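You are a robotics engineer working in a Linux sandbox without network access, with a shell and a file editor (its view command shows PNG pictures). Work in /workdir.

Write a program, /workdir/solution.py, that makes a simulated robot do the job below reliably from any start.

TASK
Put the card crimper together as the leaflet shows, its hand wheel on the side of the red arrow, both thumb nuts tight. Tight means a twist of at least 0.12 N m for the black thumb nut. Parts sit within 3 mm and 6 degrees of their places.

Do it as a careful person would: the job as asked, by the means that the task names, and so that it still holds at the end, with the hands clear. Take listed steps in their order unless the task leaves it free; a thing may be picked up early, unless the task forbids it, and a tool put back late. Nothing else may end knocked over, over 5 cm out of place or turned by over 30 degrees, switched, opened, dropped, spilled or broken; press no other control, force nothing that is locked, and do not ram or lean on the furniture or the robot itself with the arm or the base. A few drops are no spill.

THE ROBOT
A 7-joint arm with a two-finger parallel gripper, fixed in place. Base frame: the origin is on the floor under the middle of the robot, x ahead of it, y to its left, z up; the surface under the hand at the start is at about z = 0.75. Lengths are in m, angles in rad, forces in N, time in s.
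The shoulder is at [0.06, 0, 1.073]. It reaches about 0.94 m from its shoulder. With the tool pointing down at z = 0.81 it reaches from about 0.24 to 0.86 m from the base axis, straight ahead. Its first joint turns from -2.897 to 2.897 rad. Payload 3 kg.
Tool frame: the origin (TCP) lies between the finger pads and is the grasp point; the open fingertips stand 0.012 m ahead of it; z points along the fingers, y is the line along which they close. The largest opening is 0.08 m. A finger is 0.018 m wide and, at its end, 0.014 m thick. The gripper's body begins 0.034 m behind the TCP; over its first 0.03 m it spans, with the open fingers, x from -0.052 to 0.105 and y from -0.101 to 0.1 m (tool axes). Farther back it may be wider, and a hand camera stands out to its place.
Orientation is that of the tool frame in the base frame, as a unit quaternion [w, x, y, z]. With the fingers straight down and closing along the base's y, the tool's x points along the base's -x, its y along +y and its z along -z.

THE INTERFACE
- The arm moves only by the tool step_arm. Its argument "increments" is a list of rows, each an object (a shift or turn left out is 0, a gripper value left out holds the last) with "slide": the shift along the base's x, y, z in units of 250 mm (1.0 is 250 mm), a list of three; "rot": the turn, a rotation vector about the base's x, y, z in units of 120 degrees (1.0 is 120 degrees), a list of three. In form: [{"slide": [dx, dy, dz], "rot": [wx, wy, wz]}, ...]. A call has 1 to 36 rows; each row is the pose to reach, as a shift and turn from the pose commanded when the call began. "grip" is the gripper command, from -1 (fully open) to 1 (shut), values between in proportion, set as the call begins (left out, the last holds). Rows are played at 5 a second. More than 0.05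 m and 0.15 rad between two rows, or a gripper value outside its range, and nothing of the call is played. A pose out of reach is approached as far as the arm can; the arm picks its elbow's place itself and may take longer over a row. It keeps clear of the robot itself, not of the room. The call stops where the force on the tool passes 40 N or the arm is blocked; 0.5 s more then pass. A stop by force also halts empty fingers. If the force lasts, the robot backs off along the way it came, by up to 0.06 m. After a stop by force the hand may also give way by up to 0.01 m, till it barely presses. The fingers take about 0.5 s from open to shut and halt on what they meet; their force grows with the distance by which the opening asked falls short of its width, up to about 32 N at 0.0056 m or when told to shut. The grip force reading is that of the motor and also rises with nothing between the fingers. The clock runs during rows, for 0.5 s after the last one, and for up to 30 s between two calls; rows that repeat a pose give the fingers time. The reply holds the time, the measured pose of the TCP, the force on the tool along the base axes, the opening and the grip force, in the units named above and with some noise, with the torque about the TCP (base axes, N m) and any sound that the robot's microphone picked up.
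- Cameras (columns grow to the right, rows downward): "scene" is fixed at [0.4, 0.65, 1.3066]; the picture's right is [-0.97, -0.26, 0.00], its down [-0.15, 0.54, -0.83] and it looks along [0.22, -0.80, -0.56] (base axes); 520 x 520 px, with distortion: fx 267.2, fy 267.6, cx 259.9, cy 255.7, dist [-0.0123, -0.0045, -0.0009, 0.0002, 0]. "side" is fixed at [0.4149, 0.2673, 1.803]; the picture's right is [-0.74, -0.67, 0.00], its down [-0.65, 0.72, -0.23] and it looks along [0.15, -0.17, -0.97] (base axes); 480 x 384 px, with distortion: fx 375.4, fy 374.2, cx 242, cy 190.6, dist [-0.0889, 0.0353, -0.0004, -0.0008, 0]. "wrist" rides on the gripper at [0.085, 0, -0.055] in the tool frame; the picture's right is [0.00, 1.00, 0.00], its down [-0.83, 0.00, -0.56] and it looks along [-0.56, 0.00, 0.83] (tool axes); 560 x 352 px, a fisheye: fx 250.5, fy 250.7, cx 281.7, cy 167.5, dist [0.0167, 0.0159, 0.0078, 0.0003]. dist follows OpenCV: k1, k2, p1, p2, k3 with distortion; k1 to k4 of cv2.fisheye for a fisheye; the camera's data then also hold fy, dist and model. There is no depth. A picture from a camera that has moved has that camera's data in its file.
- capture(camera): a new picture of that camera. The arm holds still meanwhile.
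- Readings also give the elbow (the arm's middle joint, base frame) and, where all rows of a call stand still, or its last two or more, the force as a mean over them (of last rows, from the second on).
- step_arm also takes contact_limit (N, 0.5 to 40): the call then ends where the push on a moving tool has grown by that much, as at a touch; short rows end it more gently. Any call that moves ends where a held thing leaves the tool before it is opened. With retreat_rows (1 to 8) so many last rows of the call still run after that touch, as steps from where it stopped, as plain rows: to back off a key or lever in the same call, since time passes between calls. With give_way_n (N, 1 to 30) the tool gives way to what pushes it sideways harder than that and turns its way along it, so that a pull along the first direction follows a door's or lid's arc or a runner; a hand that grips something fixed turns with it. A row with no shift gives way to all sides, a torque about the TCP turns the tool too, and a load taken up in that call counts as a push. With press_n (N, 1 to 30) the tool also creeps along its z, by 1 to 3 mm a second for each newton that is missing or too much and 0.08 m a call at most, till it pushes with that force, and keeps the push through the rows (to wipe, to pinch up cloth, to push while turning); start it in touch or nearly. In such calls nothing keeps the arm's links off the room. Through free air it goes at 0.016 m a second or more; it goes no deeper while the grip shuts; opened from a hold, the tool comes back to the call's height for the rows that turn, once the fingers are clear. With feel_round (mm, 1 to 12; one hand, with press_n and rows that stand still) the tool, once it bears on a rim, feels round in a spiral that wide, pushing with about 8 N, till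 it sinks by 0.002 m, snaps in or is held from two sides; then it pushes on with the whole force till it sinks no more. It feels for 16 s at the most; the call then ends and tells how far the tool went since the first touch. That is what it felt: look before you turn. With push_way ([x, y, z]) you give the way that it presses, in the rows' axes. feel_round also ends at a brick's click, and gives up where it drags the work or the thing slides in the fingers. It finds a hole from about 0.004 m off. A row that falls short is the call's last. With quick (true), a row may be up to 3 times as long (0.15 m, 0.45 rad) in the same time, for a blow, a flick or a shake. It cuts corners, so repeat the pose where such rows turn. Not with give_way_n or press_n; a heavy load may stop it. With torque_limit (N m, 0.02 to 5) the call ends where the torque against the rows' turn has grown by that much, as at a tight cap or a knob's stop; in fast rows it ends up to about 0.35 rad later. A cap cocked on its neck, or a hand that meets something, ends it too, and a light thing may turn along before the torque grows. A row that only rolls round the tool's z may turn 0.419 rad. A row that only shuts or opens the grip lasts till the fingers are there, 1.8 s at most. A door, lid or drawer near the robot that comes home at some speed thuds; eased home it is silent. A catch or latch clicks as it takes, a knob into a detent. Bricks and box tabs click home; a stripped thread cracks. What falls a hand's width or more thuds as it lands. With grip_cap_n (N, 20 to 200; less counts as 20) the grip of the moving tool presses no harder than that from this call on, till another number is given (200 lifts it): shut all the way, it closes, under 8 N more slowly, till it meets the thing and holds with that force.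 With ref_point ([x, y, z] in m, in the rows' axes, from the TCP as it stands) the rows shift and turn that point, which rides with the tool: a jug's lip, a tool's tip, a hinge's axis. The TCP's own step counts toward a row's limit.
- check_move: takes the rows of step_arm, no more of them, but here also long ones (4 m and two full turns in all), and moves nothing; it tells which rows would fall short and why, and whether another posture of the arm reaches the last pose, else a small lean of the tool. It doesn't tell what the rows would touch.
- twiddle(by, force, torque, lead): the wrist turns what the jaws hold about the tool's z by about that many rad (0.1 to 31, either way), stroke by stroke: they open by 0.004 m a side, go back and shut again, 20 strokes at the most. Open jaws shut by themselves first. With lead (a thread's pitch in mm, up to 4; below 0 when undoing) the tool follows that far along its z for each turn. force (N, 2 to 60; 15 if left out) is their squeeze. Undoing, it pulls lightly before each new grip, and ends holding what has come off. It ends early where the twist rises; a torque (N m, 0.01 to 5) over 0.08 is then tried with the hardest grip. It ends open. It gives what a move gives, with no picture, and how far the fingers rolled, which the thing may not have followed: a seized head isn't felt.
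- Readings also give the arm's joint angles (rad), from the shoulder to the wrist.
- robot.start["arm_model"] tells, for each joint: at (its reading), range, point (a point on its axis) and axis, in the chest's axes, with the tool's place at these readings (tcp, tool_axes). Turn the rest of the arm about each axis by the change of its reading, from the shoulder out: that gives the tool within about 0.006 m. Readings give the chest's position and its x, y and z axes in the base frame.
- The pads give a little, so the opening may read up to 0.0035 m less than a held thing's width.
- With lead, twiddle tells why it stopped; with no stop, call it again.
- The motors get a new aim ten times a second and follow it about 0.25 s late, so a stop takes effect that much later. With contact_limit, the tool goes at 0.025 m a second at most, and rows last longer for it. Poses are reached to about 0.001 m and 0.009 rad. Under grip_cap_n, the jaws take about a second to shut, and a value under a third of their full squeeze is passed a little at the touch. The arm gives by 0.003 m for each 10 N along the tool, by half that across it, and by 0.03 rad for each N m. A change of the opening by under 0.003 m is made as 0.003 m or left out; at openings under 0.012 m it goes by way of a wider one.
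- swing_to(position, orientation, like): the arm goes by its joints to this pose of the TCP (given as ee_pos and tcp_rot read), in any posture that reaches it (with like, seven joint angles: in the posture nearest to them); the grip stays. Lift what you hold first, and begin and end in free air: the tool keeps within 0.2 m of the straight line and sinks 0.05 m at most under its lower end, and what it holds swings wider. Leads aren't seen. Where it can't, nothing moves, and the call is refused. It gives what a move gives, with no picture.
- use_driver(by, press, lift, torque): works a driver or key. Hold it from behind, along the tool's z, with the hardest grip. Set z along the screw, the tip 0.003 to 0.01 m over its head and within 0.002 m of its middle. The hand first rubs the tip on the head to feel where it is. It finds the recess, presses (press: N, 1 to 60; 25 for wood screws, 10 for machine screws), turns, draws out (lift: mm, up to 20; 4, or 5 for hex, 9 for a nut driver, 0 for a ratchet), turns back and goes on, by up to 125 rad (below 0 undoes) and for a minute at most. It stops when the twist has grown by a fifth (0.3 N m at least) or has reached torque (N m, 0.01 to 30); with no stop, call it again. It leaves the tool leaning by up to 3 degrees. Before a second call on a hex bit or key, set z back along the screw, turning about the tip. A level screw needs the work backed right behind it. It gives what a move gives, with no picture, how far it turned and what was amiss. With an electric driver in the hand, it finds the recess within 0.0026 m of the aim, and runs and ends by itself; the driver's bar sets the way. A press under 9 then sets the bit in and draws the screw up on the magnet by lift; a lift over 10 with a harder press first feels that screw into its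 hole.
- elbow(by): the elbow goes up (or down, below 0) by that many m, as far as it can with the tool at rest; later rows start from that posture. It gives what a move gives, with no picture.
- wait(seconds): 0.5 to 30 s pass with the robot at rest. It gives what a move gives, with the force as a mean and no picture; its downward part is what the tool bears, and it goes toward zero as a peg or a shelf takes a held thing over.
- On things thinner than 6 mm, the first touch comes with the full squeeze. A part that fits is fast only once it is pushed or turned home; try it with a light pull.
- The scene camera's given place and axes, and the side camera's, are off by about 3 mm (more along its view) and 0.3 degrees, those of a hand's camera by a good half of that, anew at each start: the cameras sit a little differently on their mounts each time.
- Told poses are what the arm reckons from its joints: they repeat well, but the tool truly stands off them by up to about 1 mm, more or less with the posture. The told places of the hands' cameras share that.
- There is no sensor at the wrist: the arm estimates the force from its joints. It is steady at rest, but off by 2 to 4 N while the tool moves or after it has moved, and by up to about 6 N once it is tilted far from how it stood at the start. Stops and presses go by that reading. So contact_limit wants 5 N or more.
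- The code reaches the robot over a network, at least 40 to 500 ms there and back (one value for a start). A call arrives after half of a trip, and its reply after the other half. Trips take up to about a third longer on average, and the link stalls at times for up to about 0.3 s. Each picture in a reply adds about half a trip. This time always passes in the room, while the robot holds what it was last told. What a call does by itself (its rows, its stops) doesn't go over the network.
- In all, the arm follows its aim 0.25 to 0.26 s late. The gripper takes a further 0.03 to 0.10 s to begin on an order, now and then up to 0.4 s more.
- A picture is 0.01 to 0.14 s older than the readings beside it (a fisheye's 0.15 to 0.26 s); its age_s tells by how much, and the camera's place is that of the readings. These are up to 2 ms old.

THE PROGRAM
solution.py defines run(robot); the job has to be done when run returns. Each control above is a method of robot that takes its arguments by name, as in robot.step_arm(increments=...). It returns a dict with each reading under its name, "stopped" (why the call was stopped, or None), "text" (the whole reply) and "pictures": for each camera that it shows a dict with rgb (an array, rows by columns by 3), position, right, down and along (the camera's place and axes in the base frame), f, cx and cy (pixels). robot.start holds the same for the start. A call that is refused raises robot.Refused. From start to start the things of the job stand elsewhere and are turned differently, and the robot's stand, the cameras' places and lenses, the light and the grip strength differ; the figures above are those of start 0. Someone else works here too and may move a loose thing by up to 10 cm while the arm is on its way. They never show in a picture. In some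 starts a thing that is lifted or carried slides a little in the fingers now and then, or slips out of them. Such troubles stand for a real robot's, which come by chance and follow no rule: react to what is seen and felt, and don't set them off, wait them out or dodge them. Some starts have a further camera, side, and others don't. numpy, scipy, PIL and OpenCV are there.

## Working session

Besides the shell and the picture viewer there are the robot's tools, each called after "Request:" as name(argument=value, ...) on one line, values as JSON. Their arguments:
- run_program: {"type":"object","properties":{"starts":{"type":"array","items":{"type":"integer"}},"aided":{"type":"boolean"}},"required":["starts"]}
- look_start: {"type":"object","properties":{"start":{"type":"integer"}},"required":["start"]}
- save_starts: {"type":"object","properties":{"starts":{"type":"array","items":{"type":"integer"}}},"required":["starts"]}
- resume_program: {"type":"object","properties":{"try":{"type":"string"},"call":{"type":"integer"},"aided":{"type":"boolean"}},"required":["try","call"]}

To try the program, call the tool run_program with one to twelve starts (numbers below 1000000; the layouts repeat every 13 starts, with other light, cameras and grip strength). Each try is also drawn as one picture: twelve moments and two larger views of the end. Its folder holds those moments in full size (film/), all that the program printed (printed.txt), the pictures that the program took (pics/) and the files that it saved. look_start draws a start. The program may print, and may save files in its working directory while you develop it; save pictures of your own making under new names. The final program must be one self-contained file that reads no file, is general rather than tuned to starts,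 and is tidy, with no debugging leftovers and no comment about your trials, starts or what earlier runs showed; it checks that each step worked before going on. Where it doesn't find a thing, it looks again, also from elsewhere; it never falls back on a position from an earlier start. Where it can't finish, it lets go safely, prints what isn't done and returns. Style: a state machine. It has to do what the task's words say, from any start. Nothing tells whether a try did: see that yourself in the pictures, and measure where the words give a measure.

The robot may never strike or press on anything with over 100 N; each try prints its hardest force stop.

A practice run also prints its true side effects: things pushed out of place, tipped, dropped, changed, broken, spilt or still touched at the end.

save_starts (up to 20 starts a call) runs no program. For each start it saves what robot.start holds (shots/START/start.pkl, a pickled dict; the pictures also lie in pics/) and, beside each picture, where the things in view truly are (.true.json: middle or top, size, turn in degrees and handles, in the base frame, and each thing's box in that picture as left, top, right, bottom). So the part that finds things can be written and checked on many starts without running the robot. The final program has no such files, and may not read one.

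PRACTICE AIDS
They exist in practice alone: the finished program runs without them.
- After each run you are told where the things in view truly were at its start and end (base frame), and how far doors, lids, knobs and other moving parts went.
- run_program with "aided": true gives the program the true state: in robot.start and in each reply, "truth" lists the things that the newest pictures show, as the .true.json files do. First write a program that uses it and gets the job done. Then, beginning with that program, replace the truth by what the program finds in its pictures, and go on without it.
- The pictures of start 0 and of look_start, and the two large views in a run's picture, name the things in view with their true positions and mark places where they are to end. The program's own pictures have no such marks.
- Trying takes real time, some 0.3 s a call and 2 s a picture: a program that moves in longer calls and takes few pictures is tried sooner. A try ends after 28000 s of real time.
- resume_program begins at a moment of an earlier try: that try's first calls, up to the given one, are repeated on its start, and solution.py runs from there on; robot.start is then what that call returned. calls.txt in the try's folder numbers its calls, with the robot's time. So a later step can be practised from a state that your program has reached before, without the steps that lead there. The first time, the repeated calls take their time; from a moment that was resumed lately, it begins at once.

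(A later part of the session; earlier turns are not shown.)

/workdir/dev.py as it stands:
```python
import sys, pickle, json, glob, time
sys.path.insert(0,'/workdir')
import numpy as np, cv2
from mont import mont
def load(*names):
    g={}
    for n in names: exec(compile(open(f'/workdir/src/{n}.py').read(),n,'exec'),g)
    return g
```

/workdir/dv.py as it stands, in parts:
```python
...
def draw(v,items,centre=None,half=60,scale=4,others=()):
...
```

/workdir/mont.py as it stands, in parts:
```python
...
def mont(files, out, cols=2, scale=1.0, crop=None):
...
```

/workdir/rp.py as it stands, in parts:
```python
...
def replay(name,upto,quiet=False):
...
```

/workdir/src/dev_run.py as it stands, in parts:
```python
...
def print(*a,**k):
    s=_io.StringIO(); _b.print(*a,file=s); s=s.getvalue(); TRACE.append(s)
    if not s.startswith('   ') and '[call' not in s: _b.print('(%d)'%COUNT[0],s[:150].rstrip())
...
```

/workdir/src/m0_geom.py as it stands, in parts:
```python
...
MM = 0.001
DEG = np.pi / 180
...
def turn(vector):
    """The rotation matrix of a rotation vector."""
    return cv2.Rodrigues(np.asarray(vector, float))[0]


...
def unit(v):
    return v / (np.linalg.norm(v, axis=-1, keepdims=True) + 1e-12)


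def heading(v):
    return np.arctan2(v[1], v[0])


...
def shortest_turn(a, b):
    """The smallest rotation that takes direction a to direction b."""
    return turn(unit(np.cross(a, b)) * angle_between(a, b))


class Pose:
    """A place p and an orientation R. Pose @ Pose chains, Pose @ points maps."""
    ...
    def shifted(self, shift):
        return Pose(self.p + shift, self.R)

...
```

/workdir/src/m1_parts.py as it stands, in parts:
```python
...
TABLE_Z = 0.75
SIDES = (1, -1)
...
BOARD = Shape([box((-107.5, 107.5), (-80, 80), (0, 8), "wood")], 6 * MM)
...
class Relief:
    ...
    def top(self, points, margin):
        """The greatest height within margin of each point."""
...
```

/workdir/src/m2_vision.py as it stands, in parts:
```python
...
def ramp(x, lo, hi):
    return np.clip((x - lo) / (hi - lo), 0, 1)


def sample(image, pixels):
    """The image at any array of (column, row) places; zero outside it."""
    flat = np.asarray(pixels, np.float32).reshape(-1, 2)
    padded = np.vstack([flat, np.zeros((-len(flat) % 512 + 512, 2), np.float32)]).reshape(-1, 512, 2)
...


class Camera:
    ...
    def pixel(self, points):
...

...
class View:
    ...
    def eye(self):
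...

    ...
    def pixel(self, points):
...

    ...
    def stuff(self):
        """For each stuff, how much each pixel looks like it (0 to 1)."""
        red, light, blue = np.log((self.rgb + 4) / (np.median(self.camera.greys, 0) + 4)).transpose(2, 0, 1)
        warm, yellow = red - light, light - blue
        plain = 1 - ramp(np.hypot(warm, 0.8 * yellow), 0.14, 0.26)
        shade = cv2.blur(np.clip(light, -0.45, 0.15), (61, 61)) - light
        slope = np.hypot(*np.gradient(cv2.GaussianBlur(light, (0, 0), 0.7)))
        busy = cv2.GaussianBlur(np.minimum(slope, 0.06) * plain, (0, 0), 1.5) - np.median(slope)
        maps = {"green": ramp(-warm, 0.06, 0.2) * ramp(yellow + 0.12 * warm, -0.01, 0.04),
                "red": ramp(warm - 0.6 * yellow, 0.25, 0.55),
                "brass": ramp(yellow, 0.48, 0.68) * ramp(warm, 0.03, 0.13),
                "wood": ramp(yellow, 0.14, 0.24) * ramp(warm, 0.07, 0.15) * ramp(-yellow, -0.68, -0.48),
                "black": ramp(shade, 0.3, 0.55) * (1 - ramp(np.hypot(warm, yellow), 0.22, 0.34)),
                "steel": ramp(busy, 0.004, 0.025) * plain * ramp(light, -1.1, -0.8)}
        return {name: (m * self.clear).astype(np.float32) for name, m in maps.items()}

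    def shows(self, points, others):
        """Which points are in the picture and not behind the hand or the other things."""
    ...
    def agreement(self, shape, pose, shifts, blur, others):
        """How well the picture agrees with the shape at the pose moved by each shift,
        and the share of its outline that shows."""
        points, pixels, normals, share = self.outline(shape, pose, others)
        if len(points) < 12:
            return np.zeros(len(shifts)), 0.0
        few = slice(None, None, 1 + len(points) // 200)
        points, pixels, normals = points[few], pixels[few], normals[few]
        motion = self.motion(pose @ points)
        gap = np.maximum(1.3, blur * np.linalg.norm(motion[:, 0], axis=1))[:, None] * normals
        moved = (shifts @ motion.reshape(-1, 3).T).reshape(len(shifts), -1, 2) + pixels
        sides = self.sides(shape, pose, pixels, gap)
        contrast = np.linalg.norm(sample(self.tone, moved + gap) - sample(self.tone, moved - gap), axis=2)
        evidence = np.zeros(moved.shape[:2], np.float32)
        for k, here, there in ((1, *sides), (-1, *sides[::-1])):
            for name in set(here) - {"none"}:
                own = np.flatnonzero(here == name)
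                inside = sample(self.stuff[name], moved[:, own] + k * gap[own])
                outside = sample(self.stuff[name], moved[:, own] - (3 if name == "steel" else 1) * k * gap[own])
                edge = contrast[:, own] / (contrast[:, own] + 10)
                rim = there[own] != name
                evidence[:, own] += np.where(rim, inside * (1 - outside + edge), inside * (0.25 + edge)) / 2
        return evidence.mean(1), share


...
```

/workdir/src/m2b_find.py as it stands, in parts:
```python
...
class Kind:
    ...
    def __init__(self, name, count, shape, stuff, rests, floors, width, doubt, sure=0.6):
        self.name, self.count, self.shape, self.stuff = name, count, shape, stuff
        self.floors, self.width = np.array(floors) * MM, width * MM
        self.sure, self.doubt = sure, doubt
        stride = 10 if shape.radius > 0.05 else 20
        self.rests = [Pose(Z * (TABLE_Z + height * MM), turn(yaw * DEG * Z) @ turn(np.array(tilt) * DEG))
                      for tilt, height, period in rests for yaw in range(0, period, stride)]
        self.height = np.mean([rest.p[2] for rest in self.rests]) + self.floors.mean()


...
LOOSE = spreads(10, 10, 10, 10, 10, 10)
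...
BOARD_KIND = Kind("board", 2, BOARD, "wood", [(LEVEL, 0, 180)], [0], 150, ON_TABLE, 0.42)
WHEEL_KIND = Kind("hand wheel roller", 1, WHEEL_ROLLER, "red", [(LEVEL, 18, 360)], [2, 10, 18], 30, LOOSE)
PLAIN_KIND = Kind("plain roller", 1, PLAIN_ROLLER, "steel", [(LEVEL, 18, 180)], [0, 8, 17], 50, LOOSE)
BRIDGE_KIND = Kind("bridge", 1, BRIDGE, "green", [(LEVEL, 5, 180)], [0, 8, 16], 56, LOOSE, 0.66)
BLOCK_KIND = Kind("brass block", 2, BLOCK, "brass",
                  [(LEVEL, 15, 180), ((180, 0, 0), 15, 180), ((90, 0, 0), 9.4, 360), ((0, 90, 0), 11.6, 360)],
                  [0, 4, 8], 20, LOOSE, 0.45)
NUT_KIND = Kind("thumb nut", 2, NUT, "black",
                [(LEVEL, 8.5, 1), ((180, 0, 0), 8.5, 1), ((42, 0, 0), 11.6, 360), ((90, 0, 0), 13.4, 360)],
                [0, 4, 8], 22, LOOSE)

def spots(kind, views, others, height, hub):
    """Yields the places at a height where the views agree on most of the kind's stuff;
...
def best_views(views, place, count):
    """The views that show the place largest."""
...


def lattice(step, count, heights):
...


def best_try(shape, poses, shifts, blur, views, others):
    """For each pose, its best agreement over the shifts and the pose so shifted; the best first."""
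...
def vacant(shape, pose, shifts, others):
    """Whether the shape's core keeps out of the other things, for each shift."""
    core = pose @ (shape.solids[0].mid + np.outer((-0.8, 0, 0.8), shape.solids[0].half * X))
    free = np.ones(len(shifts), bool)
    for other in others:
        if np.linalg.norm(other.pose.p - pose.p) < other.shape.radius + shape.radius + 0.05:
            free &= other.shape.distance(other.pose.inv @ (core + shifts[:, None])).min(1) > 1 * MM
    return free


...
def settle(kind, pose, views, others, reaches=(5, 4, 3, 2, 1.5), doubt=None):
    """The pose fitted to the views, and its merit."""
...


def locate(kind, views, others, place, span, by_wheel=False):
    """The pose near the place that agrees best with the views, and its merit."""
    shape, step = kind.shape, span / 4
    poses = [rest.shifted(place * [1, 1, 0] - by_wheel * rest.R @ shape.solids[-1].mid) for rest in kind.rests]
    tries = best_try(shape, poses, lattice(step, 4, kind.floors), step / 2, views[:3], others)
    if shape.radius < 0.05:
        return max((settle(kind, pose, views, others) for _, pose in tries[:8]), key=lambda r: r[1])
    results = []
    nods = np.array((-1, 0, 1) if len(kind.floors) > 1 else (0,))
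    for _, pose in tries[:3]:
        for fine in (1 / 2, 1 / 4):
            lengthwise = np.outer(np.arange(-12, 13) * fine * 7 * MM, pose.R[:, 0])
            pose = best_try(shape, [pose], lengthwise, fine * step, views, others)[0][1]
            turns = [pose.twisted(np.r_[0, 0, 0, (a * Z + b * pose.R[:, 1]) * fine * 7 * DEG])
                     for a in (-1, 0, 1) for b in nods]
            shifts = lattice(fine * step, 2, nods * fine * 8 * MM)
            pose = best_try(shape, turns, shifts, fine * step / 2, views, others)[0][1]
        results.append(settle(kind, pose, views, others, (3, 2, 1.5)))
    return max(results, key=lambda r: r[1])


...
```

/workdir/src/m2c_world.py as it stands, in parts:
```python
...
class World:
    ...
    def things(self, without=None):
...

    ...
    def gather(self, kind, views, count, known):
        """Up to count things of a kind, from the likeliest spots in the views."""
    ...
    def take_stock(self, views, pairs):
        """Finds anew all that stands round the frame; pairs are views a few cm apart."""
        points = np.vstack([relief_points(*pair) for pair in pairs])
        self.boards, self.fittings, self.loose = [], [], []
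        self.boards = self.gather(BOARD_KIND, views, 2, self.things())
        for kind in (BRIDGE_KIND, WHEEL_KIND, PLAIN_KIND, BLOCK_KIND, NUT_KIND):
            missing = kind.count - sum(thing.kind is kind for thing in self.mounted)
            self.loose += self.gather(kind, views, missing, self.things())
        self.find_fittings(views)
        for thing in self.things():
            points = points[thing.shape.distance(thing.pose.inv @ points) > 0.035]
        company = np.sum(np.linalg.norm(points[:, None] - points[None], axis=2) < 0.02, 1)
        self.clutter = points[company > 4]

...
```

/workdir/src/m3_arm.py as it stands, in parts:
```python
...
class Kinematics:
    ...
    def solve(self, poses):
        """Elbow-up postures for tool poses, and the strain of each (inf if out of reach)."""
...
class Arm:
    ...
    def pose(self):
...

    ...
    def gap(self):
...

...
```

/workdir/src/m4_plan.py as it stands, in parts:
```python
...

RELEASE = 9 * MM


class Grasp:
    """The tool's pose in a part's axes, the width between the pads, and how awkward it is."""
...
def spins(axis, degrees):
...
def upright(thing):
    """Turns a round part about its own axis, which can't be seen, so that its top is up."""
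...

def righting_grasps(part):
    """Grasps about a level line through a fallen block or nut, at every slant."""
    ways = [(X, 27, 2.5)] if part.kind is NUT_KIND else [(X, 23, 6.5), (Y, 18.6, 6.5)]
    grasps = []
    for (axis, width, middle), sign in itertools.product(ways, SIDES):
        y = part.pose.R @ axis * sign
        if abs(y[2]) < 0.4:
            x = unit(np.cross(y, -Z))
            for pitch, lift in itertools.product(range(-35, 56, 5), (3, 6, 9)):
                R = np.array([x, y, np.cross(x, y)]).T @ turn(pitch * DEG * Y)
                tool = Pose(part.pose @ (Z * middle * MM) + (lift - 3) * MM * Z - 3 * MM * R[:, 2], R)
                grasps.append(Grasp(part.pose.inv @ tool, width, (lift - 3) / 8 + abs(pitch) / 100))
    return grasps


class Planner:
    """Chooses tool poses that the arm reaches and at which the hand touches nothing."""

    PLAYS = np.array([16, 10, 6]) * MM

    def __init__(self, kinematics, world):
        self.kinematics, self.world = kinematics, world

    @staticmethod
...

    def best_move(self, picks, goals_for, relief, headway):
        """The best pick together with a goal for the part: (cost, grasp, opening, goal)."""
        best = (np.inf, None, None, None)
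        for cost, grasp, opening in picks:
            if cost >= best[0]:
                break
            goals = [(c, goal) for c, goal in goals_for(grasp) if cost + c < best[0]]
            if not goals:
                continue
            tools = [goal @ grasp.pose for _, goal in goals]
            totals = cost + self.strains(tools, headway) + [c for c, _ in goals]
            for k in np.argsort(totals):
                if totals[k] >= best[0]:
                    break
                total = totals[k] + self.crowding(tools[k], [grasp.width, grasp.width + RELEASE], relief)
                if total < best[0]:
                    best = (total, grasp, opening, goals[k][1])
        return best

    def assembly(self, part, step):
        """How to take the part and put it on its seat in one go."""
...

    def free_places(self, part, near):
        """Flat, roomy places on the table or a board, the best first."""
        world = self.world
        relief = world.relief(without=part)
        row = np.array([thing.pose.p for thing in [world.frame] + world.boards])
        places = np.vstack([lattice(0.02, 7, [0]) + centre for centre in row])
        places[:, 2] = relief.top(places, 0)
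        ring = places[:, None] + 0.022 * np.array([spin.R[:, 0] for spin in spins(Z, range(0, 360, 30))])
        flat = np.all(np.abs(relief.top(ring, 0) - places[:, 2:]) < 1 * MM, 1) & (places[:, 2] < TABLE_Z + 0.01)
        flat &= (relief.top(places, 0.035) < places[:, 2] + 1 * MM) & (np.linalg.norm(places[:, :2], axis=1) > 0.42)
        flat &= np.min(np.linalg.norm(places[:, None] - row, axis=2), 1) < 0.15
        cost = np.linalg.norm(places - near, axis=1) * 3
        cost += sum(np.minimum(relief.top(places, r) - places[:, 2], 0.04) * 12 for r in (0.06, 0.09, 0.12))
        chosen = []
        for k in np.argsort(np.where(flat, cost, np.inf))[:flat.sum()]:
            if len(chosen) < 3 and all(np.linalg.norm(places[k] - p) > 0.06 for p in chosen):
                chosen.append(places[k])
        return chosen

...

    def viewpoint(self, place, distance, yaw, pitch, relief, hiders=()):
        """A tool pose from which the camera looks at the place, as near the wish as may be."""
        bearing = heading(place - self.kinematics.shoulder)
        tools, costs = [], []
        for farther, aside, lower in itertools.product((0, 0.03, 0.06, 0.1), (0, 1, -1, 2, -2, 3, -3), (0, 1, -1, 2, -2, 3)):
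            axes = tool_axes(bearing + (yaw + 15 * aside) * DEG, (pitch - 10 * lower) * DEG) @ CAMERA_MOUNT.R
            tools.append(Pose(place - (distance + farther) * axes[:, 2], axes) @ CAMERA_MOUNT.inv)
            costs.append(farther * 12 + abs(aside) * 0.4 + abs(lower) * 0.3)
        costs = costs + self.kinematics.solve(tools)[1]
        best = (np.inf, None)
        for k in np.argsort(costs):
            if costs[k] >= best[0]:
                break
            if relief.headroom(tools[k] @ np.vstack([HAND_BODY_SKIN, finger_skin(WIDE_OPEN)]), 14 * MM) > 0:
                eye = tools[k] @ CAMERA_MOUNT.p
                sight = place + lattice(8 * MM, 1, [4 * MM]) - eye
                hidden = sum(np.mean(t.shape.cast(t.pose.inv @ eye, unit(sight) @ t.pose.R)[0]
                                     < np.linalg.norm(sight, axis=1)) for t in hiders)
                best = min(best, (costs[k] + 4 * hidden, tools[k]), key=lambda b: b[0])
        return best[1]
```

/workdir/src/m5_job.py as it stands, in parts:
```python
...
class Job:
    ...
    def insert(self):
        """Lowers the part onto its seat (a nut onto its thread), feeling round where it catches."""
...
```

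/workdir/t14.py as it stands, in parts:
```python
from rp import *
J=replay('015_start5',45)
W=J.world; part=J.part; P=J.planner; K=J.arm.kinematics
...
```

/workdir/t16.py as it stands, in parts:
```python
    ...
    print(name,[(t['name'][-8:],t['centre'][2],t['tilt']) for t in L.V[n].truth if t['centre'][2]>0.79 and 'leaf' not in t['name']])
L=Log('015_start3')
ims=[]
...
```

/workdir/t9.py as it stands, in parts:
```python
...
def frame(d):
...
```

View /workdir/v/a.png

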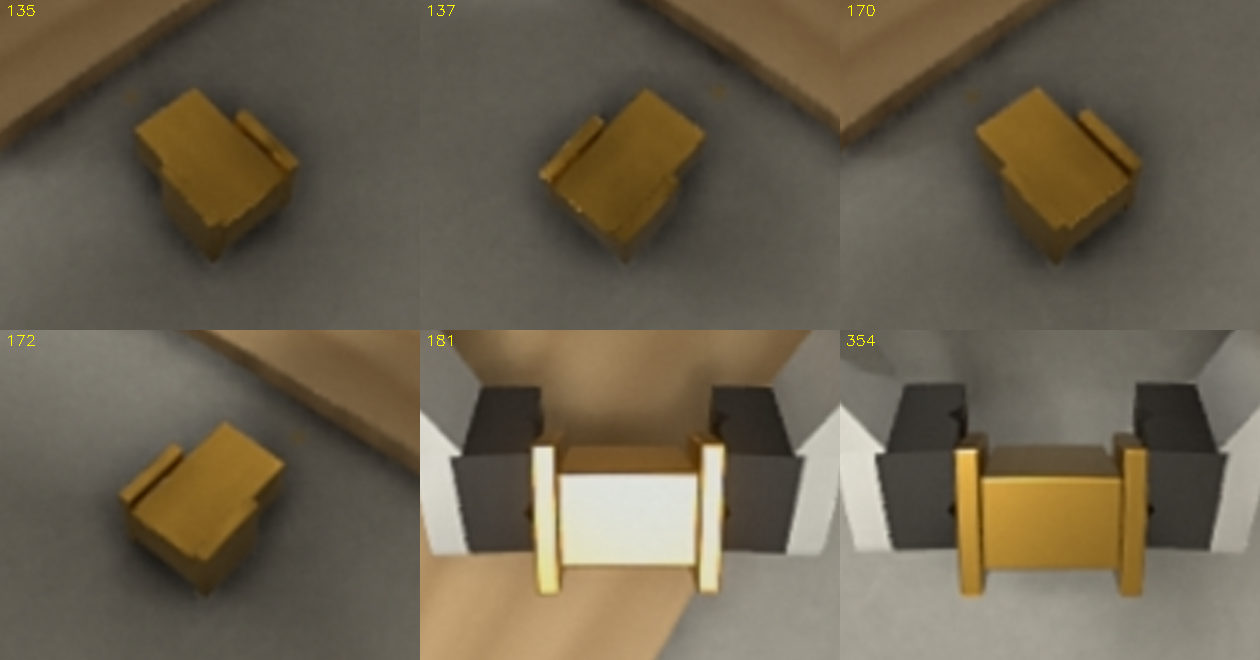

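```bash
cd /workdir && cat > t17.py <<'E'
from rp import *
import time
J=replay('015_start3',137,True)
W=J.world; part=J.part; V=[J.V[135],J.V[137]]; others=W.things(part); kind=BLOCK_KIND
print(part.pose.p,part.pose.R)
print('guess',settle(kind,part.pose,V,others)[1])
shape=kind.shape; span=0.012+0.1*shape.radius; step=span/4
poses=[r.shifted(part.pose.p*[1,1,0]) for r in kind.rests]
t0=time.time()
tries=best_try(shape,poses,lattice(step,4,kind.floors),step/2,V,others); print(time.time()-t0,len(poses))
for s,p in tries[:24]:
    q,m=settle(kind,p,V,others)
    print(round(s,3),p.p*1000,p.R[:,2],p.R[:,0],'->',round(m,2),q.p*1000,q.R[:,2])
print(time.time()-t0)
ims=[]
for v in V:
    c=v.pixel(part.pose.p)
    ims.append(cv2.resize(cv2.getRectSubPix(cv2.cvtColor((v.stuff['brass']*255).astype(np.uint8),cv2.COLOR_GRAY2BGR),(140,110),tuple(map(float,c))),None,fx=3,fy=3)[::-1,::-1].copy())
mont(ims,'v/a.png',2)
E
OMP_NUM_THREADS=1 python3 t17.py
```

```text
[ 0.568 -0.031  0.759] [[-0.076 -0.005 -0.997]
 [-0.997  0.018  0.076]
 [ 0.018  1.    -0.007]]
guess 0.0
1.2938728332519531 54
0.553 [564.171 -30.545 769.   ] [ 0. -0. -1.] [1. 0. 0.] -> 0.4 [563.445 -30.642 767.835] [ 0.025 -0.064 -0.998]
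0.544 [564.171 -34.072 773.   ] [ 0.  0. -1.] [-0.94   0.342  0.   ] -> 0.32 [564.481 -34.177 773.459] [ 0.012  0.008 -1.   ]
0.526 [567.697 -30.545 769.   ] [ 0.  0. -1.] [-0.174  0.985  0.   ] -> 0.35 [567.534 -30.488 766.8  ] [-0.131  0.049 -0.99 ]
0.485 [567.697 -30.545 773.   ] [ 0. -0. -1.] [0.174 0.985 0.   ] -> 0.38 [568.176 -31.45  766.848] [-0.177  0.098 -0.979]
0.483 [564.171 -30.545 769.   ] [ 0. -0. -1.] [0.5   0.866 0.   ] -> 0.0 [564.66  -31.398 763.912] [-0.134  0.067 -0.989]
0.476 [564.171 -34.072 767.4  ] [-0.985  0.174  0.   ] [-0.174 -0.985  0.   ] -> 0.0 [566.131 -32.881 764.286] [-0.997  0.067  0.033]
0.473 [564.171 -30.545 767.4  ] [-0.985 -0.174  0.   ] [ 0.174 -0.985  0.   ] -> 0.0 [565.894 -31.35  764.078] [-0.997 -0.051  0.057]
0.463 [564.171 -30.545 773.   ] [0. 0. 1.] [-0.5    0.866  0.   ] -> 0.3 [563.588 -30.144 774.93 ] [0.033 0.031 0.999]
0.455 [567.697 -27.018 769.   ] [ 0.  0. -1.] [-0.5    0.866  0.   ] -> 0.31 [566.698 -28.131 769.288] [ 0.051 -0.046 -0.998]
0.454 [567.697 -34.072 769.   ] [ 0. -0. -1.] [0.94  0.342 0.   ] -> 0.33 [568.294 -34.507 766.6  ] [-0.005  0.128 -0.992]
0.454 [564.171 -30.545 769.   ] [0. 0. 1.] [-0.94   0.342  0.   ] -> 0.28 [562.932 -31.121 767.144] [0.093 0.026 0.995]
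0.453 [564.171 -30.545 769.   ] [0. 0. 1.] [0.94  0.342 0.   ] -> 0.0 [563.929 -30.426 765.385] [0.032 0.026 0.999]
0.447 [567.697 -34.072 769.   ] [ 0. -0. -1.] [0.766 0.643 0.   ] -> 0.29 [567.684 -33.459 766.877] [-0.007 -0.012 -1.   ]
0.446 [560.644 -34.072 773.   ] [0. 0. 1.] [1. 0. 0.] -> 0.29 [558.948 -33.594 774.978] [ 0.005 -0.089  0.996]
0.438 [571.224 -37.598 759.4  ] [0. 1. 0.] [-1.  0.  0.] -> 0.0 [569.313 -37.33  759.483] [0.118 0.992 0.048]
0.438 [567.697 -30.545 769.   ] [0. 0. 1.] [-0.174  0.985  0.   ] -> 0.31 [567.279 -30.477 770.318] [ 0.042 -0.109  0.993]
0.435 [560.644 -30.545 773.   ] [0. 0. 1.] [-0.766  0.643  0.   ] -> 0.24 [561.328 -31.438 769.967] [-0.066  0.071  0.995]
0.431 [567.697 -37.598 767.4  ] [-0.342  0.94   0.   ] [-0.94  -0.342  0.   ] -> 0.23 [567.131 -37.874 769.709] [-0.388  0.913 -0.123]
0.431 [567.697 -27.018 769.   ] [ 0.  0. -1.] [-0.766  0.643  0.   ] -> 0.27 [567.793 -27.156 766.884] [-0.03  -0.081 -0.996]
0.43 [564.171 -30.545 773.   ] [0. 0. 1.] [0.766 0.643 0.   ] -> 0.26 [563.604 -30.936 770.856] [0.019 0.035 0.999]
0.43 [567.697 -37.598 759.4  ] [0.342 0.94  0.   ] [-0.94   0.342  0.   ] -> 0.0 [570.863 -36.447 756.723] [0.23  0.971 0.065]
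0.423 [560.644 -34.072 767.4  ] [0.643 0.766 0.   ] [-0.766  0.643  0.   ] -> 0.0 [562.393 -33.518 765.072] [0.609 0.793 0.013]
0.421 [564.171 -30.545 767.4  ] [0.985 0.174 0.   ] [-0.174  0.985  0.   ] -> 0.0 [565.497 -30.483 764.658] [ 0.984  0.166 -0.072]
0.413 [564.171 -30.545 767.4  ] [ 0.985 -0.174  0.   ] [0.174 0.985 0.   ] -> 0.0 [566.758 -31.782 762.724] [ 0.993 -0.118 -0.028]
2.5710747241973877
```

View /workdir/v/a.png

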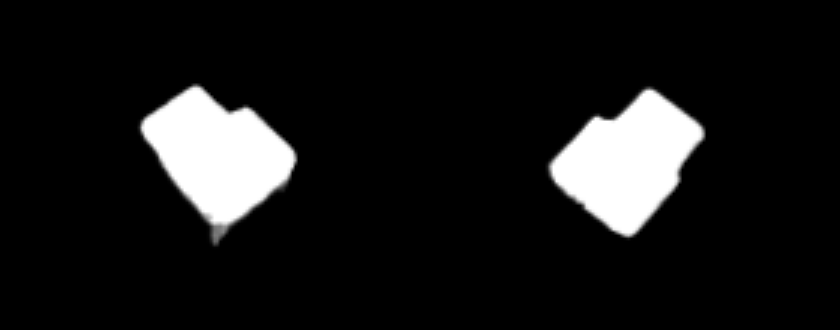

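```bash
cd /workdir && cat > t18.py <<'E'
from rp import *
import time
J=replay('015_start3',39,True)
W=J.world; V=[v for n,v in J.V.items()]
for b in W.boards: print(b.pose.p,heading(b.pose.R[:,0])/DEG)
def mosaic(views,stuff,height,others,c,half=0.45,cell=0.002):
    xy=np.stack(np.mgrid[c[0]-0.25:c[0]+0.25:cell,c[1]-half:c[1]+half:cell],-1)
    places=np.dstack([xy,np.full(xy.shape[:2],height)])
    total=np.zeros(xy.shape[:2]); weight=total.copy()
    for view in views:
        span=np.linalg.norm(places-view.eye.p,axis=2); near=span<0.75
        cl=view.shows(places[near],others)/span[near]**2
        total[near]+=cl*sample(view.stuff[stuff],view.pixel(places[near])); weight[near]+=cl
    return total/(weight+1)
m=mosaic(V,'wood',0.758,[W.frame],W.frame.pose.p)
print(list(itertools.islice(spots(BOARD_KIND,V,[W.frame],BOARD_KIND.height,W.frame.pose.p),6)))
b=W.boards[0]; bv=best_views(V,b.pose.p,4)
ims=[draw(v,[(BOARD,b.pose)],None,scale=1) for v in bv]
ims.append(cv2.cvtColor((m*255).astype(np.uint8)[::-1,::-1].copy(),cv2.COLOR_GRAY2BGR))
ims.append(cv2.cvtColor((bv[0].stuff['wood']*255).astype(np.uint8)[::-1,::-1].copy(),cv2.COLOR_GRAY2BGR))
mont(ims,'v/a.png',3)
E
OMP_NUM_THREADS=1 python3 t18.py
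```

```text
[ 0.622 -0.075  0.75 ] 88.32684355336944
[0.68  0.457 0.75 ] 99.42193951157222
[array([ 0.655, -0.075,  0.75 ]), array([0.675, 0.41 , 0.75 ]), array([0.665, 0.53 , 0.75 ]), array([ 0.655, -0.195,  0.75 ]), array([0.69, 0.04, 0.75])]
```

View /workdir/v/a.png

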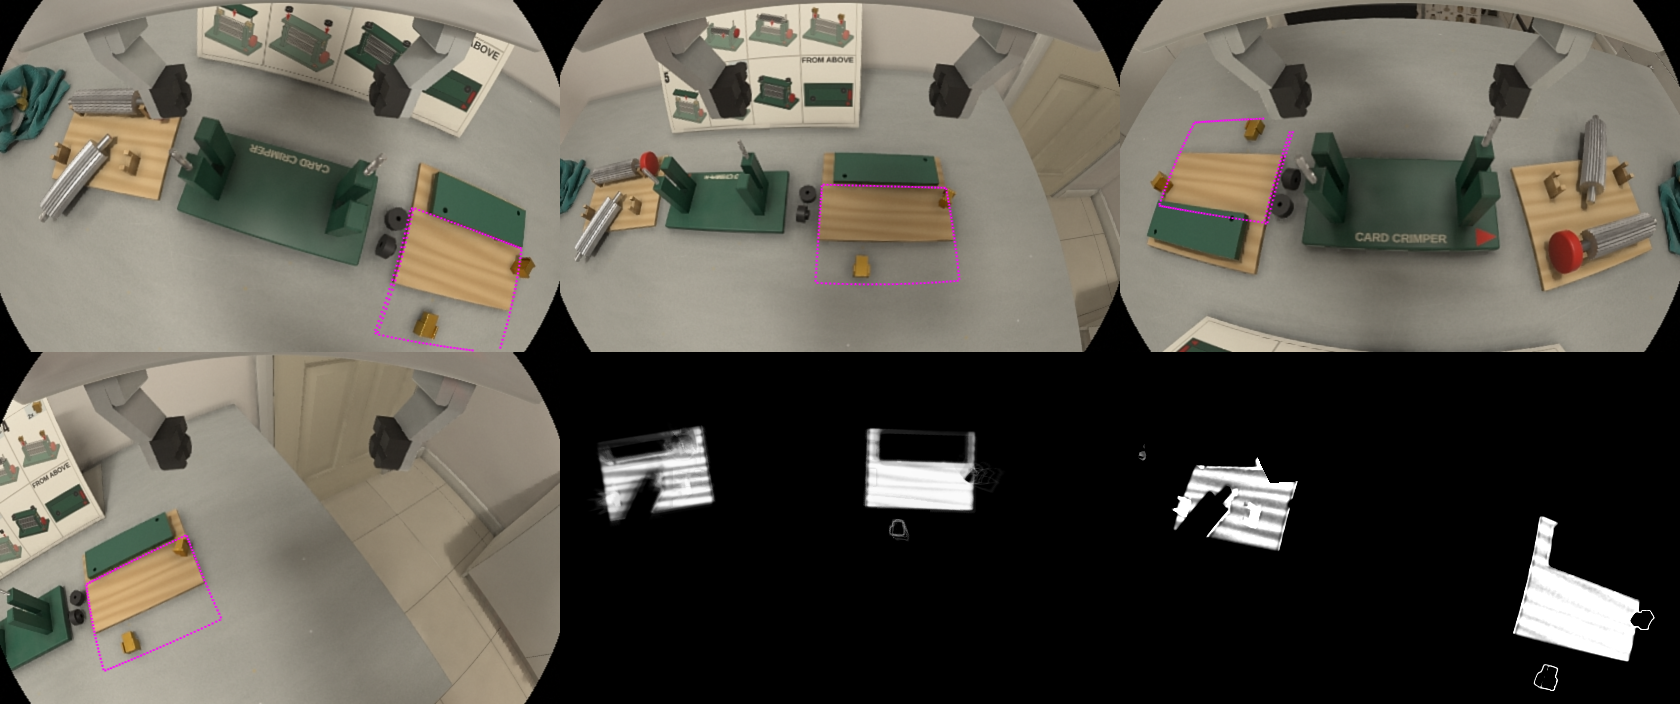

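```bash
cd /workdir && cp -r src src_v2 && python3 - <<'E'
import re
def sub(path, old, new, count=1):
    s=open(path).read()
    assert s.count(old)>=1, (path, old)
    open(path,'w').write(s.replace(old,new,count))

# glare
sub('src/m2_vision.py','''        return {name: (m * self.clear).astype(np.float32) for name, m in maps.items()}''',
'''        maps["glare"] = ramp(self.rgb.max(2), 220, 245)
        return {name: (m * self.clear).astype(np.float32) for name, m in maps.items()}''')
sub('src/m2_vision.py','''                rim = there[own] != name
''','''                if name == "brass":
                    inside = np.maximum(inside, edge * sample(self.stuff["glare"], moved[:, own] + k * gap[own]))
                rim = there[own] != name
''')
# vacant ignores boards
sub('src/m2b_find.py','''        if np.linalg.norm(other.pose.p - pose.p) < other.shape.radius + shape.radius + 0.05:
            free &=''','''        near = np.linalg.norm(other.pose.p - pose.p) < other.shape.radius + shape.radius + 0.05
        if near and (other.shape is not BOARD or shape is BOARD):
            free &=''')
sub('src/m2b_find.py','''                  [0, 4, 8], 20, LOOSE, 0.45)''','''                  [0, 4, 8, 14], 20, LOOSE, 0.45)''')
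sub('src/m2b_find.py','''                [0, 4, 8], 22, LOOSE)''','''                [0, 4, 8, 14], 22, LOOSE)''')
sub('src/m2c_world.py','''        self.boards = self.gather(BOARD_KIND, views, 2, self.things())
        for kind in (BRIDGE_KIND, WHEEL_KIND, PLAIN_KIND, BLOCK_KIND, NUT_KIND):
            missing = kind.count - sum(thing.kind is kind for thing in self.mounted)
            self.loose += self.gather(kind, views, missing, self.things())
''','''        for kind in (BRIDGE_KIND, WHEEL_KIND, PLAIN_KIND, BLOCK_KIND, NUT_KIND):
            missing = kind.count - sum(thing.kind is kind for thing in self.mounted)
            self.loose += self.gather(kind, views, missing, self.things())
        self.boards = self.gather(BOARD_KIND, views, 2, self.things())
''')

s=open('src/m4_plan.py').read()
a=s.index('def righting_grasps'); b=s.index('class Planner')
s=s[:a]+'''def pinches(kind):
    """Where a part can be pinched, in its own axes: the middle and the width
    in mm, the line along which the fingers close, and a cost."""
    if kind is NUT_KIND:
        return [(2.5 * Z, 27, spin.R[:, 0], 0) for spin in spins(Z, range(0, 180, 15))] + [(0 * Z, 17, Z, 0.5)]
    if kind is BLOCK_KIND:
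        return [(6.5 * Z, 23, X, 0), (6.5 * Z, 18.6, Y, 0.2), (0 * Z, 30, Z, 0.5)]
    if kind is BRIDGE_KIND:
        return [(shift * X, 56, Y, abs(shift) / 25) for shift in range(-60, 61, 15)]
    return [(shift * X, 36, spin.R[:, 1], abs(shift) / 15)
            for shift in range(-45, 46, 15) for spin in spins(X, range(-30, 31, 10))]


def slanted_grasps(part):
    """Grasps about every line through the part that is level enough, at every slant."""
    grasps = []
    pitches = range(-40, 61, 5 if part.kind.small else 10)
    for (middle, width, axis, cost), sign in itertools.product(pinches(part.kind), SIDES):
        y = part.pose.R @ axis * sign
        if abs(y[2]) < 0.55:
            x = unit(np.cross(y, -Z))
            for pitch, lift in itertools.product(pitches, (0, 3, 6, 8)):
                R = np.array([x, y, np.cross(x, y)]).T @ turn(pitch * DEG * Y)
                tool = Pose(part.pose @ (middle * MM) + (lift * Z - 3 * R[:, 2]) * MM, R)
                grasps.append(Grasp(part.pose.inv @ tool, width, cost + lift / 8 + abs(pitch) / 100 + 2 * abs(y[2])))
    return grasps


def attitudes(part, hinge):
    """How a part that is pinched along the hinge can be set down: pairs of a cost and an
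    orientation. A fallen one is righted (by half, if it is overturned) or left as it lies."""
    level = unit(hinge * [1, 1, 0])
    R = shortest_turn(hinge, level) @ part.pose.R
    tilt = np.arctan2(np.cross(R[:, 2], Z) @ level, R[2, 2])
    overturned = abs(tilt) > 120 * DEG
    leans = (0,) if not part.kind.small else (0, 8, 16, 24) if part.kind is NUT_KIND and not overturned else (0, 5, 10)
    turns = [(lean / 15, tilt - np.sign(tilt) * (90 * overturned + lean) * DEG) for lean in leans]
    if abs(R[:, 2] @ level) > 0.7:
        turns = []
    return [(cost, turn(level * angle) @ R) for cost, angle in turns + [(6, 0)]]


'''+s[b:]
a=s.index('    def free_places'); b=s.index('    def viewpoint')
s=s[:a]+'''    def free_places(self, part, shunned):
        """Flat, roomy places on the table or a board, clear of the shunned ones: for each
        of the best, the turns about the vertical with which the part fits there."""
        world = self.world
        relief = world.relief(without=part)
        row = np.array([thing.pose.p for thing in [world.frame] + world.boards])
        places = np.vstack([lattice(0.02, 8, [0]) + centre for centre in row])
        places[:, 2] = relief.top(places, 0)
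        reach = np.linalg.norm((places - self.kinematics.shoulder)[:, :2], axis=1)
        good = (places[:, 2] < TABLE_Z + 0.01) & (reach > 0.36) & (reach < 0.74)
        good &= np.linalg.norm(places[:, None] - row, axis=2).min(1) < 0.17
        for centre, radius in shunned:
            good &= np.linalg.norm(places - centre, axis=1) > radius
        places, reach, turns = places[good], reach[good], spins(Z, range(0, 360, 30))
        footprint = (part.shape.skin @ part.pose.R.T)[::len(part.shape.skin) // 80] * (1.4 if part.kind.small else 1)
        covered = places[:, None, None] + np.array([spin @ footprint for spin in turns])
        fits = np.all(np.abs([relief.top(covered, r) - places[:, 2:, None] for r in (0, 0.016)]) < 1 * MM, (0, 3))
        cost = np.linalg.norm(places - part.pose.p, axis=1) * 3 + 12 * np.maximum(np.abs(reach - 0.56) - 0.1, 0)
        cost += sum(np.minimum(relief.top(places, r) - places[:, 2], 0.04) * 12 for r in (0.06, 0.09, 0.12))
        chosen = []
        for k in np.argsort(cost):
            if len(chosen) < 3 and fits[k].any() and all(np.linalg.norm(places[k] - p) > 0.06 for p, _ in chosen):
                chosen.append((places[k], list(itertools.compress(turns, fits[k]))))
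        return chosen

    def shifting(self, part, shunned):
        """How to take a part that is fallen, far off or in the way, and set it down better."""
        picks = self.picks(part, slanted_grasps(part))
        best = (np.inf, None, None, None)
        for place, turns in self.free_places(part, shunned):

            def goals_for(grasp):
                goals = []
                for cost, R in attitudes(part, (part.pose @ grasp.pose).R[:, 1]):
                    if (R @ grasp.pose.R)[2, 2] < -0.5:
                        lowest = (part.shape.skin @ R[2]).min()
                        goals += [(cost, Pose(place - lowest * Z, spin.R @ R)) for spin in turns]
                return goals

            picks, anew = itertools.tee(picks)
            best = self.best_move(anew, goals_for, self.world.relief(place, part), 0.05, best)
        return best

'''+s[b:]
s=s.replace('''    def best_move(self, picks, goals_for, relief, headway):
        """The best pick together with a goal for the part: (cost, grasp, opening, goal)."""
        best = (np.inf, None, None, None)
''','''    def best_move(self, picks, goals_for, relief, headway, best=NO_MOVE):
        """The best pick together with a goal for the part: (cost, grasp, opening, goal)."""
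''').replace('''        best = (np.inf, None, None, None)
        for place, turns''','''        best = NO_MOVE
        for place, turns''').replace('RELEASE = 9 * MM\n','RELEASE = 9 * MM\nNO_MOVE = (np.inf, None, None, None)\n')
open('src/m4_plan.py','w').write(s)
sub('src/m2b_find.py','''        stride = 10 if shape.radius > 0.05 else 20
''','''        self.small = shape.radius < 0.05
        stride = 20 if self.small else 10
''')
sub('src/m2b_find.py','''    if shape.radius < 0.05:
        return max(''','''    if kind.small:
        return max(''')
E
cat > t19.py <<'E'
from rp import *
import time
def show(J,part,step):
    P=J.planner; t0=time.time()
    upright(part)
    for name,f in (('direct',lambda:P.assembly(part,step)),('shift',lambda:P.shifting(part,[(part.pose.p,0.04)]))):
        c,g,o,goal=f()
        print(name,part.kind.name,round(c,2),'t',round(time.time()-t0,1))
        if g: 
            t=part.pose@g.pose; print('   grasp',g.pose.p*1000,'z',t.R[:,2],'y',t.R[:,1],o,'goal',goal.p,goal.R[:,0],goal.R[:,2],(goal@g.pose).R[:,2],J.arm.kinematics.solve([t])[0])
J=replay('015_start5',39,True)
for t in J.world.things(): print(t.kind and t.kind.name,t.pose.p,round(heading(t.pose.R[:,0])/DEG),t.pose.R[:,2])
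for t in J.world.loose: show(J,t,[s for s in J.steps if s.kind is t.kind][0])
J=replay('015_start3',39,True)
for t in J.world.things(): print(t.kind and t.kind.name,t.pose.p,round(heading(t.pose.R[:,0])/DEG),t.pose.R[:,2])
for t in J.world.loose: show(J,t,[s for s in J.steps if s.kind is t.kind][0])
E
OMP_NUM_THREADS=1 python3 t19.py
```

```text
frame [0.478 0.608 0.75 ] 62 [-0.  0.  1.]
None [0.58  0.733 0.75 ] -43 [-0.591 -0.633  0.5  ]
board [0.629 0.457 0.75 ] 135 [ 0.001 -0.001  1.   ]
board [0.28  0.826 0.75 ] 112 [0.    0.002 1.   ]
None [0.28  0.826 0.75 ] -68 [0.    0.002 1.   ]
None [0.629 0.457 0.75 ] -45 [ 0.001 -0.001  1.   ]
bridge [0.657 0.485 0.771] 135 [-0.007 -0.003  1.   ]
hand wheel roller [0.315 0.852 0.783] -68 [-0.011 -0.002  1.   ]
plain roller [0.224 0.785 0.776] 80 [ 0.095 -0.015  0.995]
brass block [0.596 0.422 0.774] 42 [0.001 0.019 1.   ]
brass block [0.58  0.336 0.761] 4 [-0.811 -0.584 -0.023]
thumb nut [0.662 0.384 0.766] -75 [-0.115 -0.073  0.991]
thumb nut [0.561 0.497 0.766] 38 [0.014 0.023 1.   ]
direct bridge 0.0 t 0.5
   grasp [0. 0. 3.] z [ 0.007  0.003 -1.   ] y [0.71  0.704 0.008] 0.07200000000000001 goal [0.478 0.608 0.871] [-0.472 -0.882  0.   ] [-0.  0.  1.] [ 0. -0. -1.] [[ 0.683  1.115  0.     1.082 -0.003  0.937  1.473]]
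shift bridge 1.02 t 5.3
   grasp [-0.031 -0.06  11.   ] z [ 0.005  0.005 -1.   ] y [0.71  0.704 0.008] 0.07200000000000001 goal [0.318 0.628 0.755] [-0.71  -0.704 -0.   ] [-0.  0.  1.] [-0.002 -0.002 -1.   ] [[0.682 1.098 0.    1.091 0.001 0.945 1.471]]
direct hand wheel roller inf t 0.9
shift hand wheel roller 4.61 t 4.7
   grasp [46.033 -0.489  2.774] z [ 0.02   0.378 -0.925] y [-0.91  -0.376 -0.174] 0.052000000000000005 goal [0.318 0.628 0.773] [-0.61  -0.793  0.   ] [ 0.138 -0.106  0.985] [ 0.21   0.273 -0.939] [[ 1.235  1.303  0.     0.817  0.174  0.654 -0.877]]
direct plain roller 0.89 t 1.0
   grasp [0.    0.366 2.978] z [ 0.152  0.183 -0.971] y [-0.978  0.167 -0.122] 0.052000000000000005 goal [0.478 0.608 0.83 ] [ 0.472  0.882 -0.   ] [ 0.107 -0.057  0.993] [ 0.098  0.183 -0.978] [[ 1.38   1.123  0.     1.116 -0.179  0.699  0.09 ]]
shift plain roller 0.47 t 4.6
   grasp [-0.526  0.513  2.909] z [ 0.198  0.142 -0.97 ] y [ 0.971 -0.166  0.174] 0.052000000000000005 goal [0.16  0.706 0.768] [-0.168 -0.986 -0.   ] [-0.171  0.029  0.985] [-0.029 -0.173 -0.985] [[ 1.39   1.143  0.     1.067 -0.246  0.768 -3.006]]
direct brass block 3.43 t 0.9
   grasp [ 0.  0. 15.] z [-0.231  0.235 -0.944] y [ 0.739  0.674 -0.014] 0.039 goal [0.511 0.67  0.851] [-0.472 -0.882  0.   ] [-0.  0.  1.] [ 0.302 -0.162 -0.94 ] [[0.605 0.833 0.    1.566 0.445 0.854 1.125]]
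shift brass block 0.03 t 1.8
   grasp [ 0.   -0.04  9.5 ] z [-0.01  -0.009 -1.   ] y [-0.739 -0.674  0.014] 0.039 goal [0.489 0.377 0.765] [ 0.674 -0.739  0.   ] [-0.  0.  1.] [ 0.01   0.009 -1.   ] [[ 0.667  0.812  0.     1.626 -0.001  0.718 -1.642]]
direct brass block inf t 0.3
shift brass block 2.78 t 2.6
   grasp [-8.745  0.085  7.566] z [ 0.351  0.236 -0.906] y [-0.584  0.812 -0.014] 0.034600000000000006 goal [0.589 0.297 0.766] [-0.575  0.799 -0.174] [-0.101  0.141  0.985] [-0.486  0.676 -0.554] [[ 0.552  0.677  0.     2.195 -0.106 -0.167  0.033]]
direct thumb nut inf t 2.2
shift thumb nut 0.38 t 4.3
   grasp [0.    0.818 8.444] z [ 0.  0. -1.] y [-0.532  0.847  0.   ] 0.043 goal [0.489 0.377 0.759] [ 0.532 -0.847  0.   ] [-0.  0.  1.] [-0.115 -0.073 -0.991] [[0.568 0.913 0.    1.463 0.    0.766 0.007]]
direct thumb nut inf t 1.6
shift thumb nut 0.41 t 4.2
   grasp [-0.139 -0.011  8.498] z [ 0.006 -0.014 -1.   ] y [ 0.394 -0.919  0.016] 0.043 goal [0.489 0.417 0.759] [-0.371 -0.929  0.   ] [-0.  0.  1.] [-0.013 -0.018 -1.   ] [[ 0.784  0.89   0.     1.505 -0.021  0.753 -2.748]]
frame [0.671 0.197 0.75 ] 91 [0. 0. 1.]
None [0.831 0.144 0.75 ] -90 [-0.866  0.008  0.5  ]
board [ 0.671 -0.077  0.749] 88 [0.    0.001 1.   ]
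board [0.679 0.457 0.75 ] 99 [-0.     0.002  1.   ]
None [0.679 0.457 0.75 ] -81 [-0.     0.002  1.   ]
None [ 0.671 -0.077  0.749] -92 [0.    0.001 1.   ]
bridge [ 0.726 -0.078  0.771] 88 [-0.03   0.003  1.   ]
hand wheel roller [0.719 0.473 0.785] -81 [0.157 0.029 0.987]
plain roller [0.598 0.476 0.775] 154 [-0.058 -0.108  0.992]
brass block [ 0.568 -0.031  0.759] -94 [-0.997  0.072 -0.011]
brass block [ 0.669 -0.173  0.772] 147 [-0.026  0.023  0.999]
thumb nut [0.683 0.052 0.76 ] 123 [0.034 0.049 0.998]
thumb nut [0.648 0.056 0.763] 173 [ 0.123  0.992 -0.002]
direct bridge 0.4 t 0.3
   grasp [0. 0. 3.] z [ 0.03  -0.003 -1.   ] y [-0.999  0.03  -0.03 ] 0.07200000000000001 goal [0.671 0.197 0.871] [-0.012  1.    -0.   ] [0. 0. 1.] [-0. -0. -1.] [[-0.117  0.786  0.     1.72   0.001  0.605 -1.658]]
shift bridge 1.06 t 3.9
   grasp [-0.023 -0.243 10.996] z [ 0.03  -0.001 -1.   ] y [-0.999  0.03  -0.03 ] 0.07200000000000001 goal [0.511 0.237 0.755] [ 0.526  0.85  -0.   ] [ 0. -0.  1.] [ 0.001  0.002 -1.   ] [[-0.117  0.769  0.     1.726  0.005  0.616 -1.662]]
direct hand wheel roller 3.08 t 3.3
   grasp [20.    -0.366  2.978] z [ 0.121  0.017 -0.993] y [-0.98  -0.16  -0.122] 0.052000000000000005 goal [0.671 0.197 0.794] [-0.012  1.    -0.   ] [-0.122 -0.001  0.993] [-0. -0. -1.] [[ 0.61   1.177  0.     0.953 -0.071  0.904 -1.082]]
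shift hand wheel roller 0.83 t 6.5
   grasp [ 0.019 -0.521  5.954] z [ 0.171  0.028 -0.985] y [-0.972 -0.159 -0.174] 0.052000000000000005 goal [0.511 0.237 0.773] [-0.774 -0.633  0.   ] [ 0.11  -0.134  0.985] [ 0.002  0.002 -1.   ] [[ 0.636  1.18   0.     0.954 -0.105  0.855 -1.035]]
direct plain roller 0.94 t 1.4
   grasp [0.    0.366 2.978] z [ 0.244  0.016 -0.97 ] y [0.427 0.896 0.122] 0.052000000000000005 goal [0.671 0.197 0.83 ] [ 0.012 -1.     0.   ] [-0.122 -0.001  0.993] [-0.003  0.208 -0.978] [[ 0.733  0.859  0.     1.616 -0.326  0.494  1.465]]
shift plain roller 0.3 t 4.5
   grasp [-0.018  0.     3.   ] z [-0.  0. -1.] y [ 0.431  0.903 -0.   ] 0.046000000000000006 goal [0.511 0.237 0.768] [-0.824 -0.566 -0.   ] [ 0. -0.  1.] [-0.005 -0.003 -1.   ] [[0.724 0.92  0.    1.437 0.    0.784 1.17 ]]
direct brass block inf t 0.2
shift brass block 3.57 t 1.5
   grasp [ 0.195 10.73   7.653] z [ 0.42  -0.053 -0.906] y [ 0.072  0.997 -0.024] 0.039 goal [ 0.511 -0.117  0.766] [-0.9   -0.436 -0.   ] [-0.076  0.156  0.985] [-0.36   0.743 -0.565] [[-0.024  0.547  0.     2.55   0.111 -0.393 -0.069]]
direct brass block 0.8 t 0.5
   grasp [ 0.  0. 13.] z [ 0.026 -0.023 -0.999] y [-0.841  0.54  -0.034] 0.039 goal [0.671 0.267 0.851] [-0.012  1.    -0.   ] [0. 0. 1.] [-0. -0. -1.] [[-0.275  0.674  0.     1.899 -0.029  0.538 -1.25 ]]
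shift brass block 0.07 t 1.3
   grasp [0.    0.016 9.5  ] z [ 0.029 -0.018 -0.999] y [-0.841  0.54  -0.034] 0.039 goal [ 0.611 -0.157  0.772] [0.047 0.999 0.   ] [-0. -0.  1.] [ 0.005 -0.    -1.   ] [[-0.275  0.681  0.     1.897 -0.019  0.53  -1.259]]
direct thumb nut 2.27 t 0.3
   grasp [ 0.  0. 11.] z [-0.034 -0.049 -0.998] y [-0.764 -0.642  0.057] 0.043 goal [0.652 0.266 0.884] [ 0.86  0.51 -0.  ] [0. 0. 1.] [-0. -0. -1.] [[ 0.09   0.711  0.     1.858 -0.079  0.613 -2.114]]
shift thumb nut 1.22 t 2.5
   grasp [-0.547  0.623 13.432] z [-0.155  0.097 -0.983] y [-0.764 -0.642  0.057] 0.043 goal [0.511 0.157 0.759] [-0.906 -0.423 -0.   ] [ 0. -0.  1.] [-0.186 -0.033 -0.982] [[ 0.062  0.745  0.     1.756  0.149  0.796 -2.315]]
direct thumb nut inf t 0.2
shift thumb nut inf t 1.4
```

```bash
cd /workdir && ls shots; ls shots/5; python3 - <<'E'
import json,glob,numpy as np
for s in sorted(int(p.split('/')[-1]) for p in glob.glob('shots/*')):
    T={}
    for f in glob.glob(f'shots/{s}/pics/*.true.json'):
        d=json.load(open(f))
        for t in (d if isinstance(d,list) else d.get('things',[])):
            T[(t['name'],tuple(np.round(t['centre'],2)))]=t
    out=[]
    for (n,_),t in T.items():
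        c=np.array(t['centre'])
        if n=='crimper frame':
            y=np.radians(t['yaw']); R=np.array([[np.cos(y),-np.sin(y)],[np.sin(y),np.cos(y)]])
            out.insert(0,'frame %s %d studs %s'%(c[:2],t['yaw'],[round(float(np.linalg.norm(c[:2]+R@np.array([.07,.019])*k-[.06,0])),3) for k in (1,-1)]))
        elif 'roller' in n or 'bridge' in n or 'nut' in n or 'block' in n: out.append('%s %.2f'%(n.split()[-1][:2] if 'roller' not in n else n[:2],np.linalg.norm(c[:2]-[.06,0])))
    print(s,s%13,' '.join(out))
E
```

```text
0
1
10
11
12
2
3
4
5
6
7
8
9
pics
start.pkl
0 0 frame [0.638 0.068] -9 studs [0.655, 0.509] ha 0.77 pl 0.66 bl 0.68 bl 0.67 br 0.75 nu 0.61 nu 0.60
1 1 frame [ 0.474 -0.396] -66 studs [0.645, 0.501] ha 0.78 pl 0.65 bl 0.62 bl 0.65 br 0.70 nu 0.60 nu 0.62 bo 0.67
2 2 frame [0.64  0.005] -151 studs [0.53, 0.634] ha 0.78 pl 0.65 bl 0.58 bl 0.62 br 0.68 nu 0.57 nu 0.64
3 3 frame [0.671 0.196] 91 studs [0.648, 0.644] ha 0.81 pl 0.72 bl 0.51 bl 0.63 br 0.67 nu 0.63 nu 0.59 bo 0.63
4 4 frame [0.565 0.007] 169 studs [0.433, 0.577] ha 0.77 pl 0.56 bl 0.75 bl 0.59 br 0.70 nu 0.59 nu 0.63 bo 0.66 ro 0.64
5 5 frame [0.476 0.608] 62 studs [0.805, 0.67] ha 0.88 pl 0.80 bl 0.62 bl 0.68 br 0.77 nu 0.71 nu 0.71
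6 6 frame [0.57  0.005] -15 studs [0.583, 0.437] ha 0.70 pl 0.63 bl 0.66 bl 0.66 br 0.72 nu 0.64 nu 0.60
7 7 frame [0.422 0.475] -21 studs [0.638, 0.563] ha 0.81 pl 0.67 bl 0.69 bl 0.62 br 0.76 nu 0.64 nu 0.72
8 8 frame [0.669 0.202] -114 studs [0.612, 0.678] ha 0.80 pl 0.74 bl 0.70 bl 0.60 br 0.65 nu 0.55 nu 0.52
9 9 frame [0.61 0.05] -98 studs [0.56, 0.555] ha 0.75 pl 0.67 bl 0.53 bl 0.64 br 0.68 nu 0.59 nu 0.60 bo 0.65
10 10 frame [0.545 0.117] 91 studs [0.501, 0.507] ha 0.77 pl 0.71 bl 0.54 bl 0.71 br 0.66 nu 0.58 nu 0.59 bo 0.62
11 11 frame [0.609 0.1  ] 102 studs [0.541, 0.583] ha 0.76 pl 0.69 bl 0.51 bl 0.70 br 0.67 nu 0.59 nu 0.59 bo 0.63
12 12 frame [0.381 0.458] 82 studs [0.615, 0.508] ha 0.82 pl 0.61 bl 0.72 bl 0.70 br 0.76 nu 0.68 nu 0.67
```

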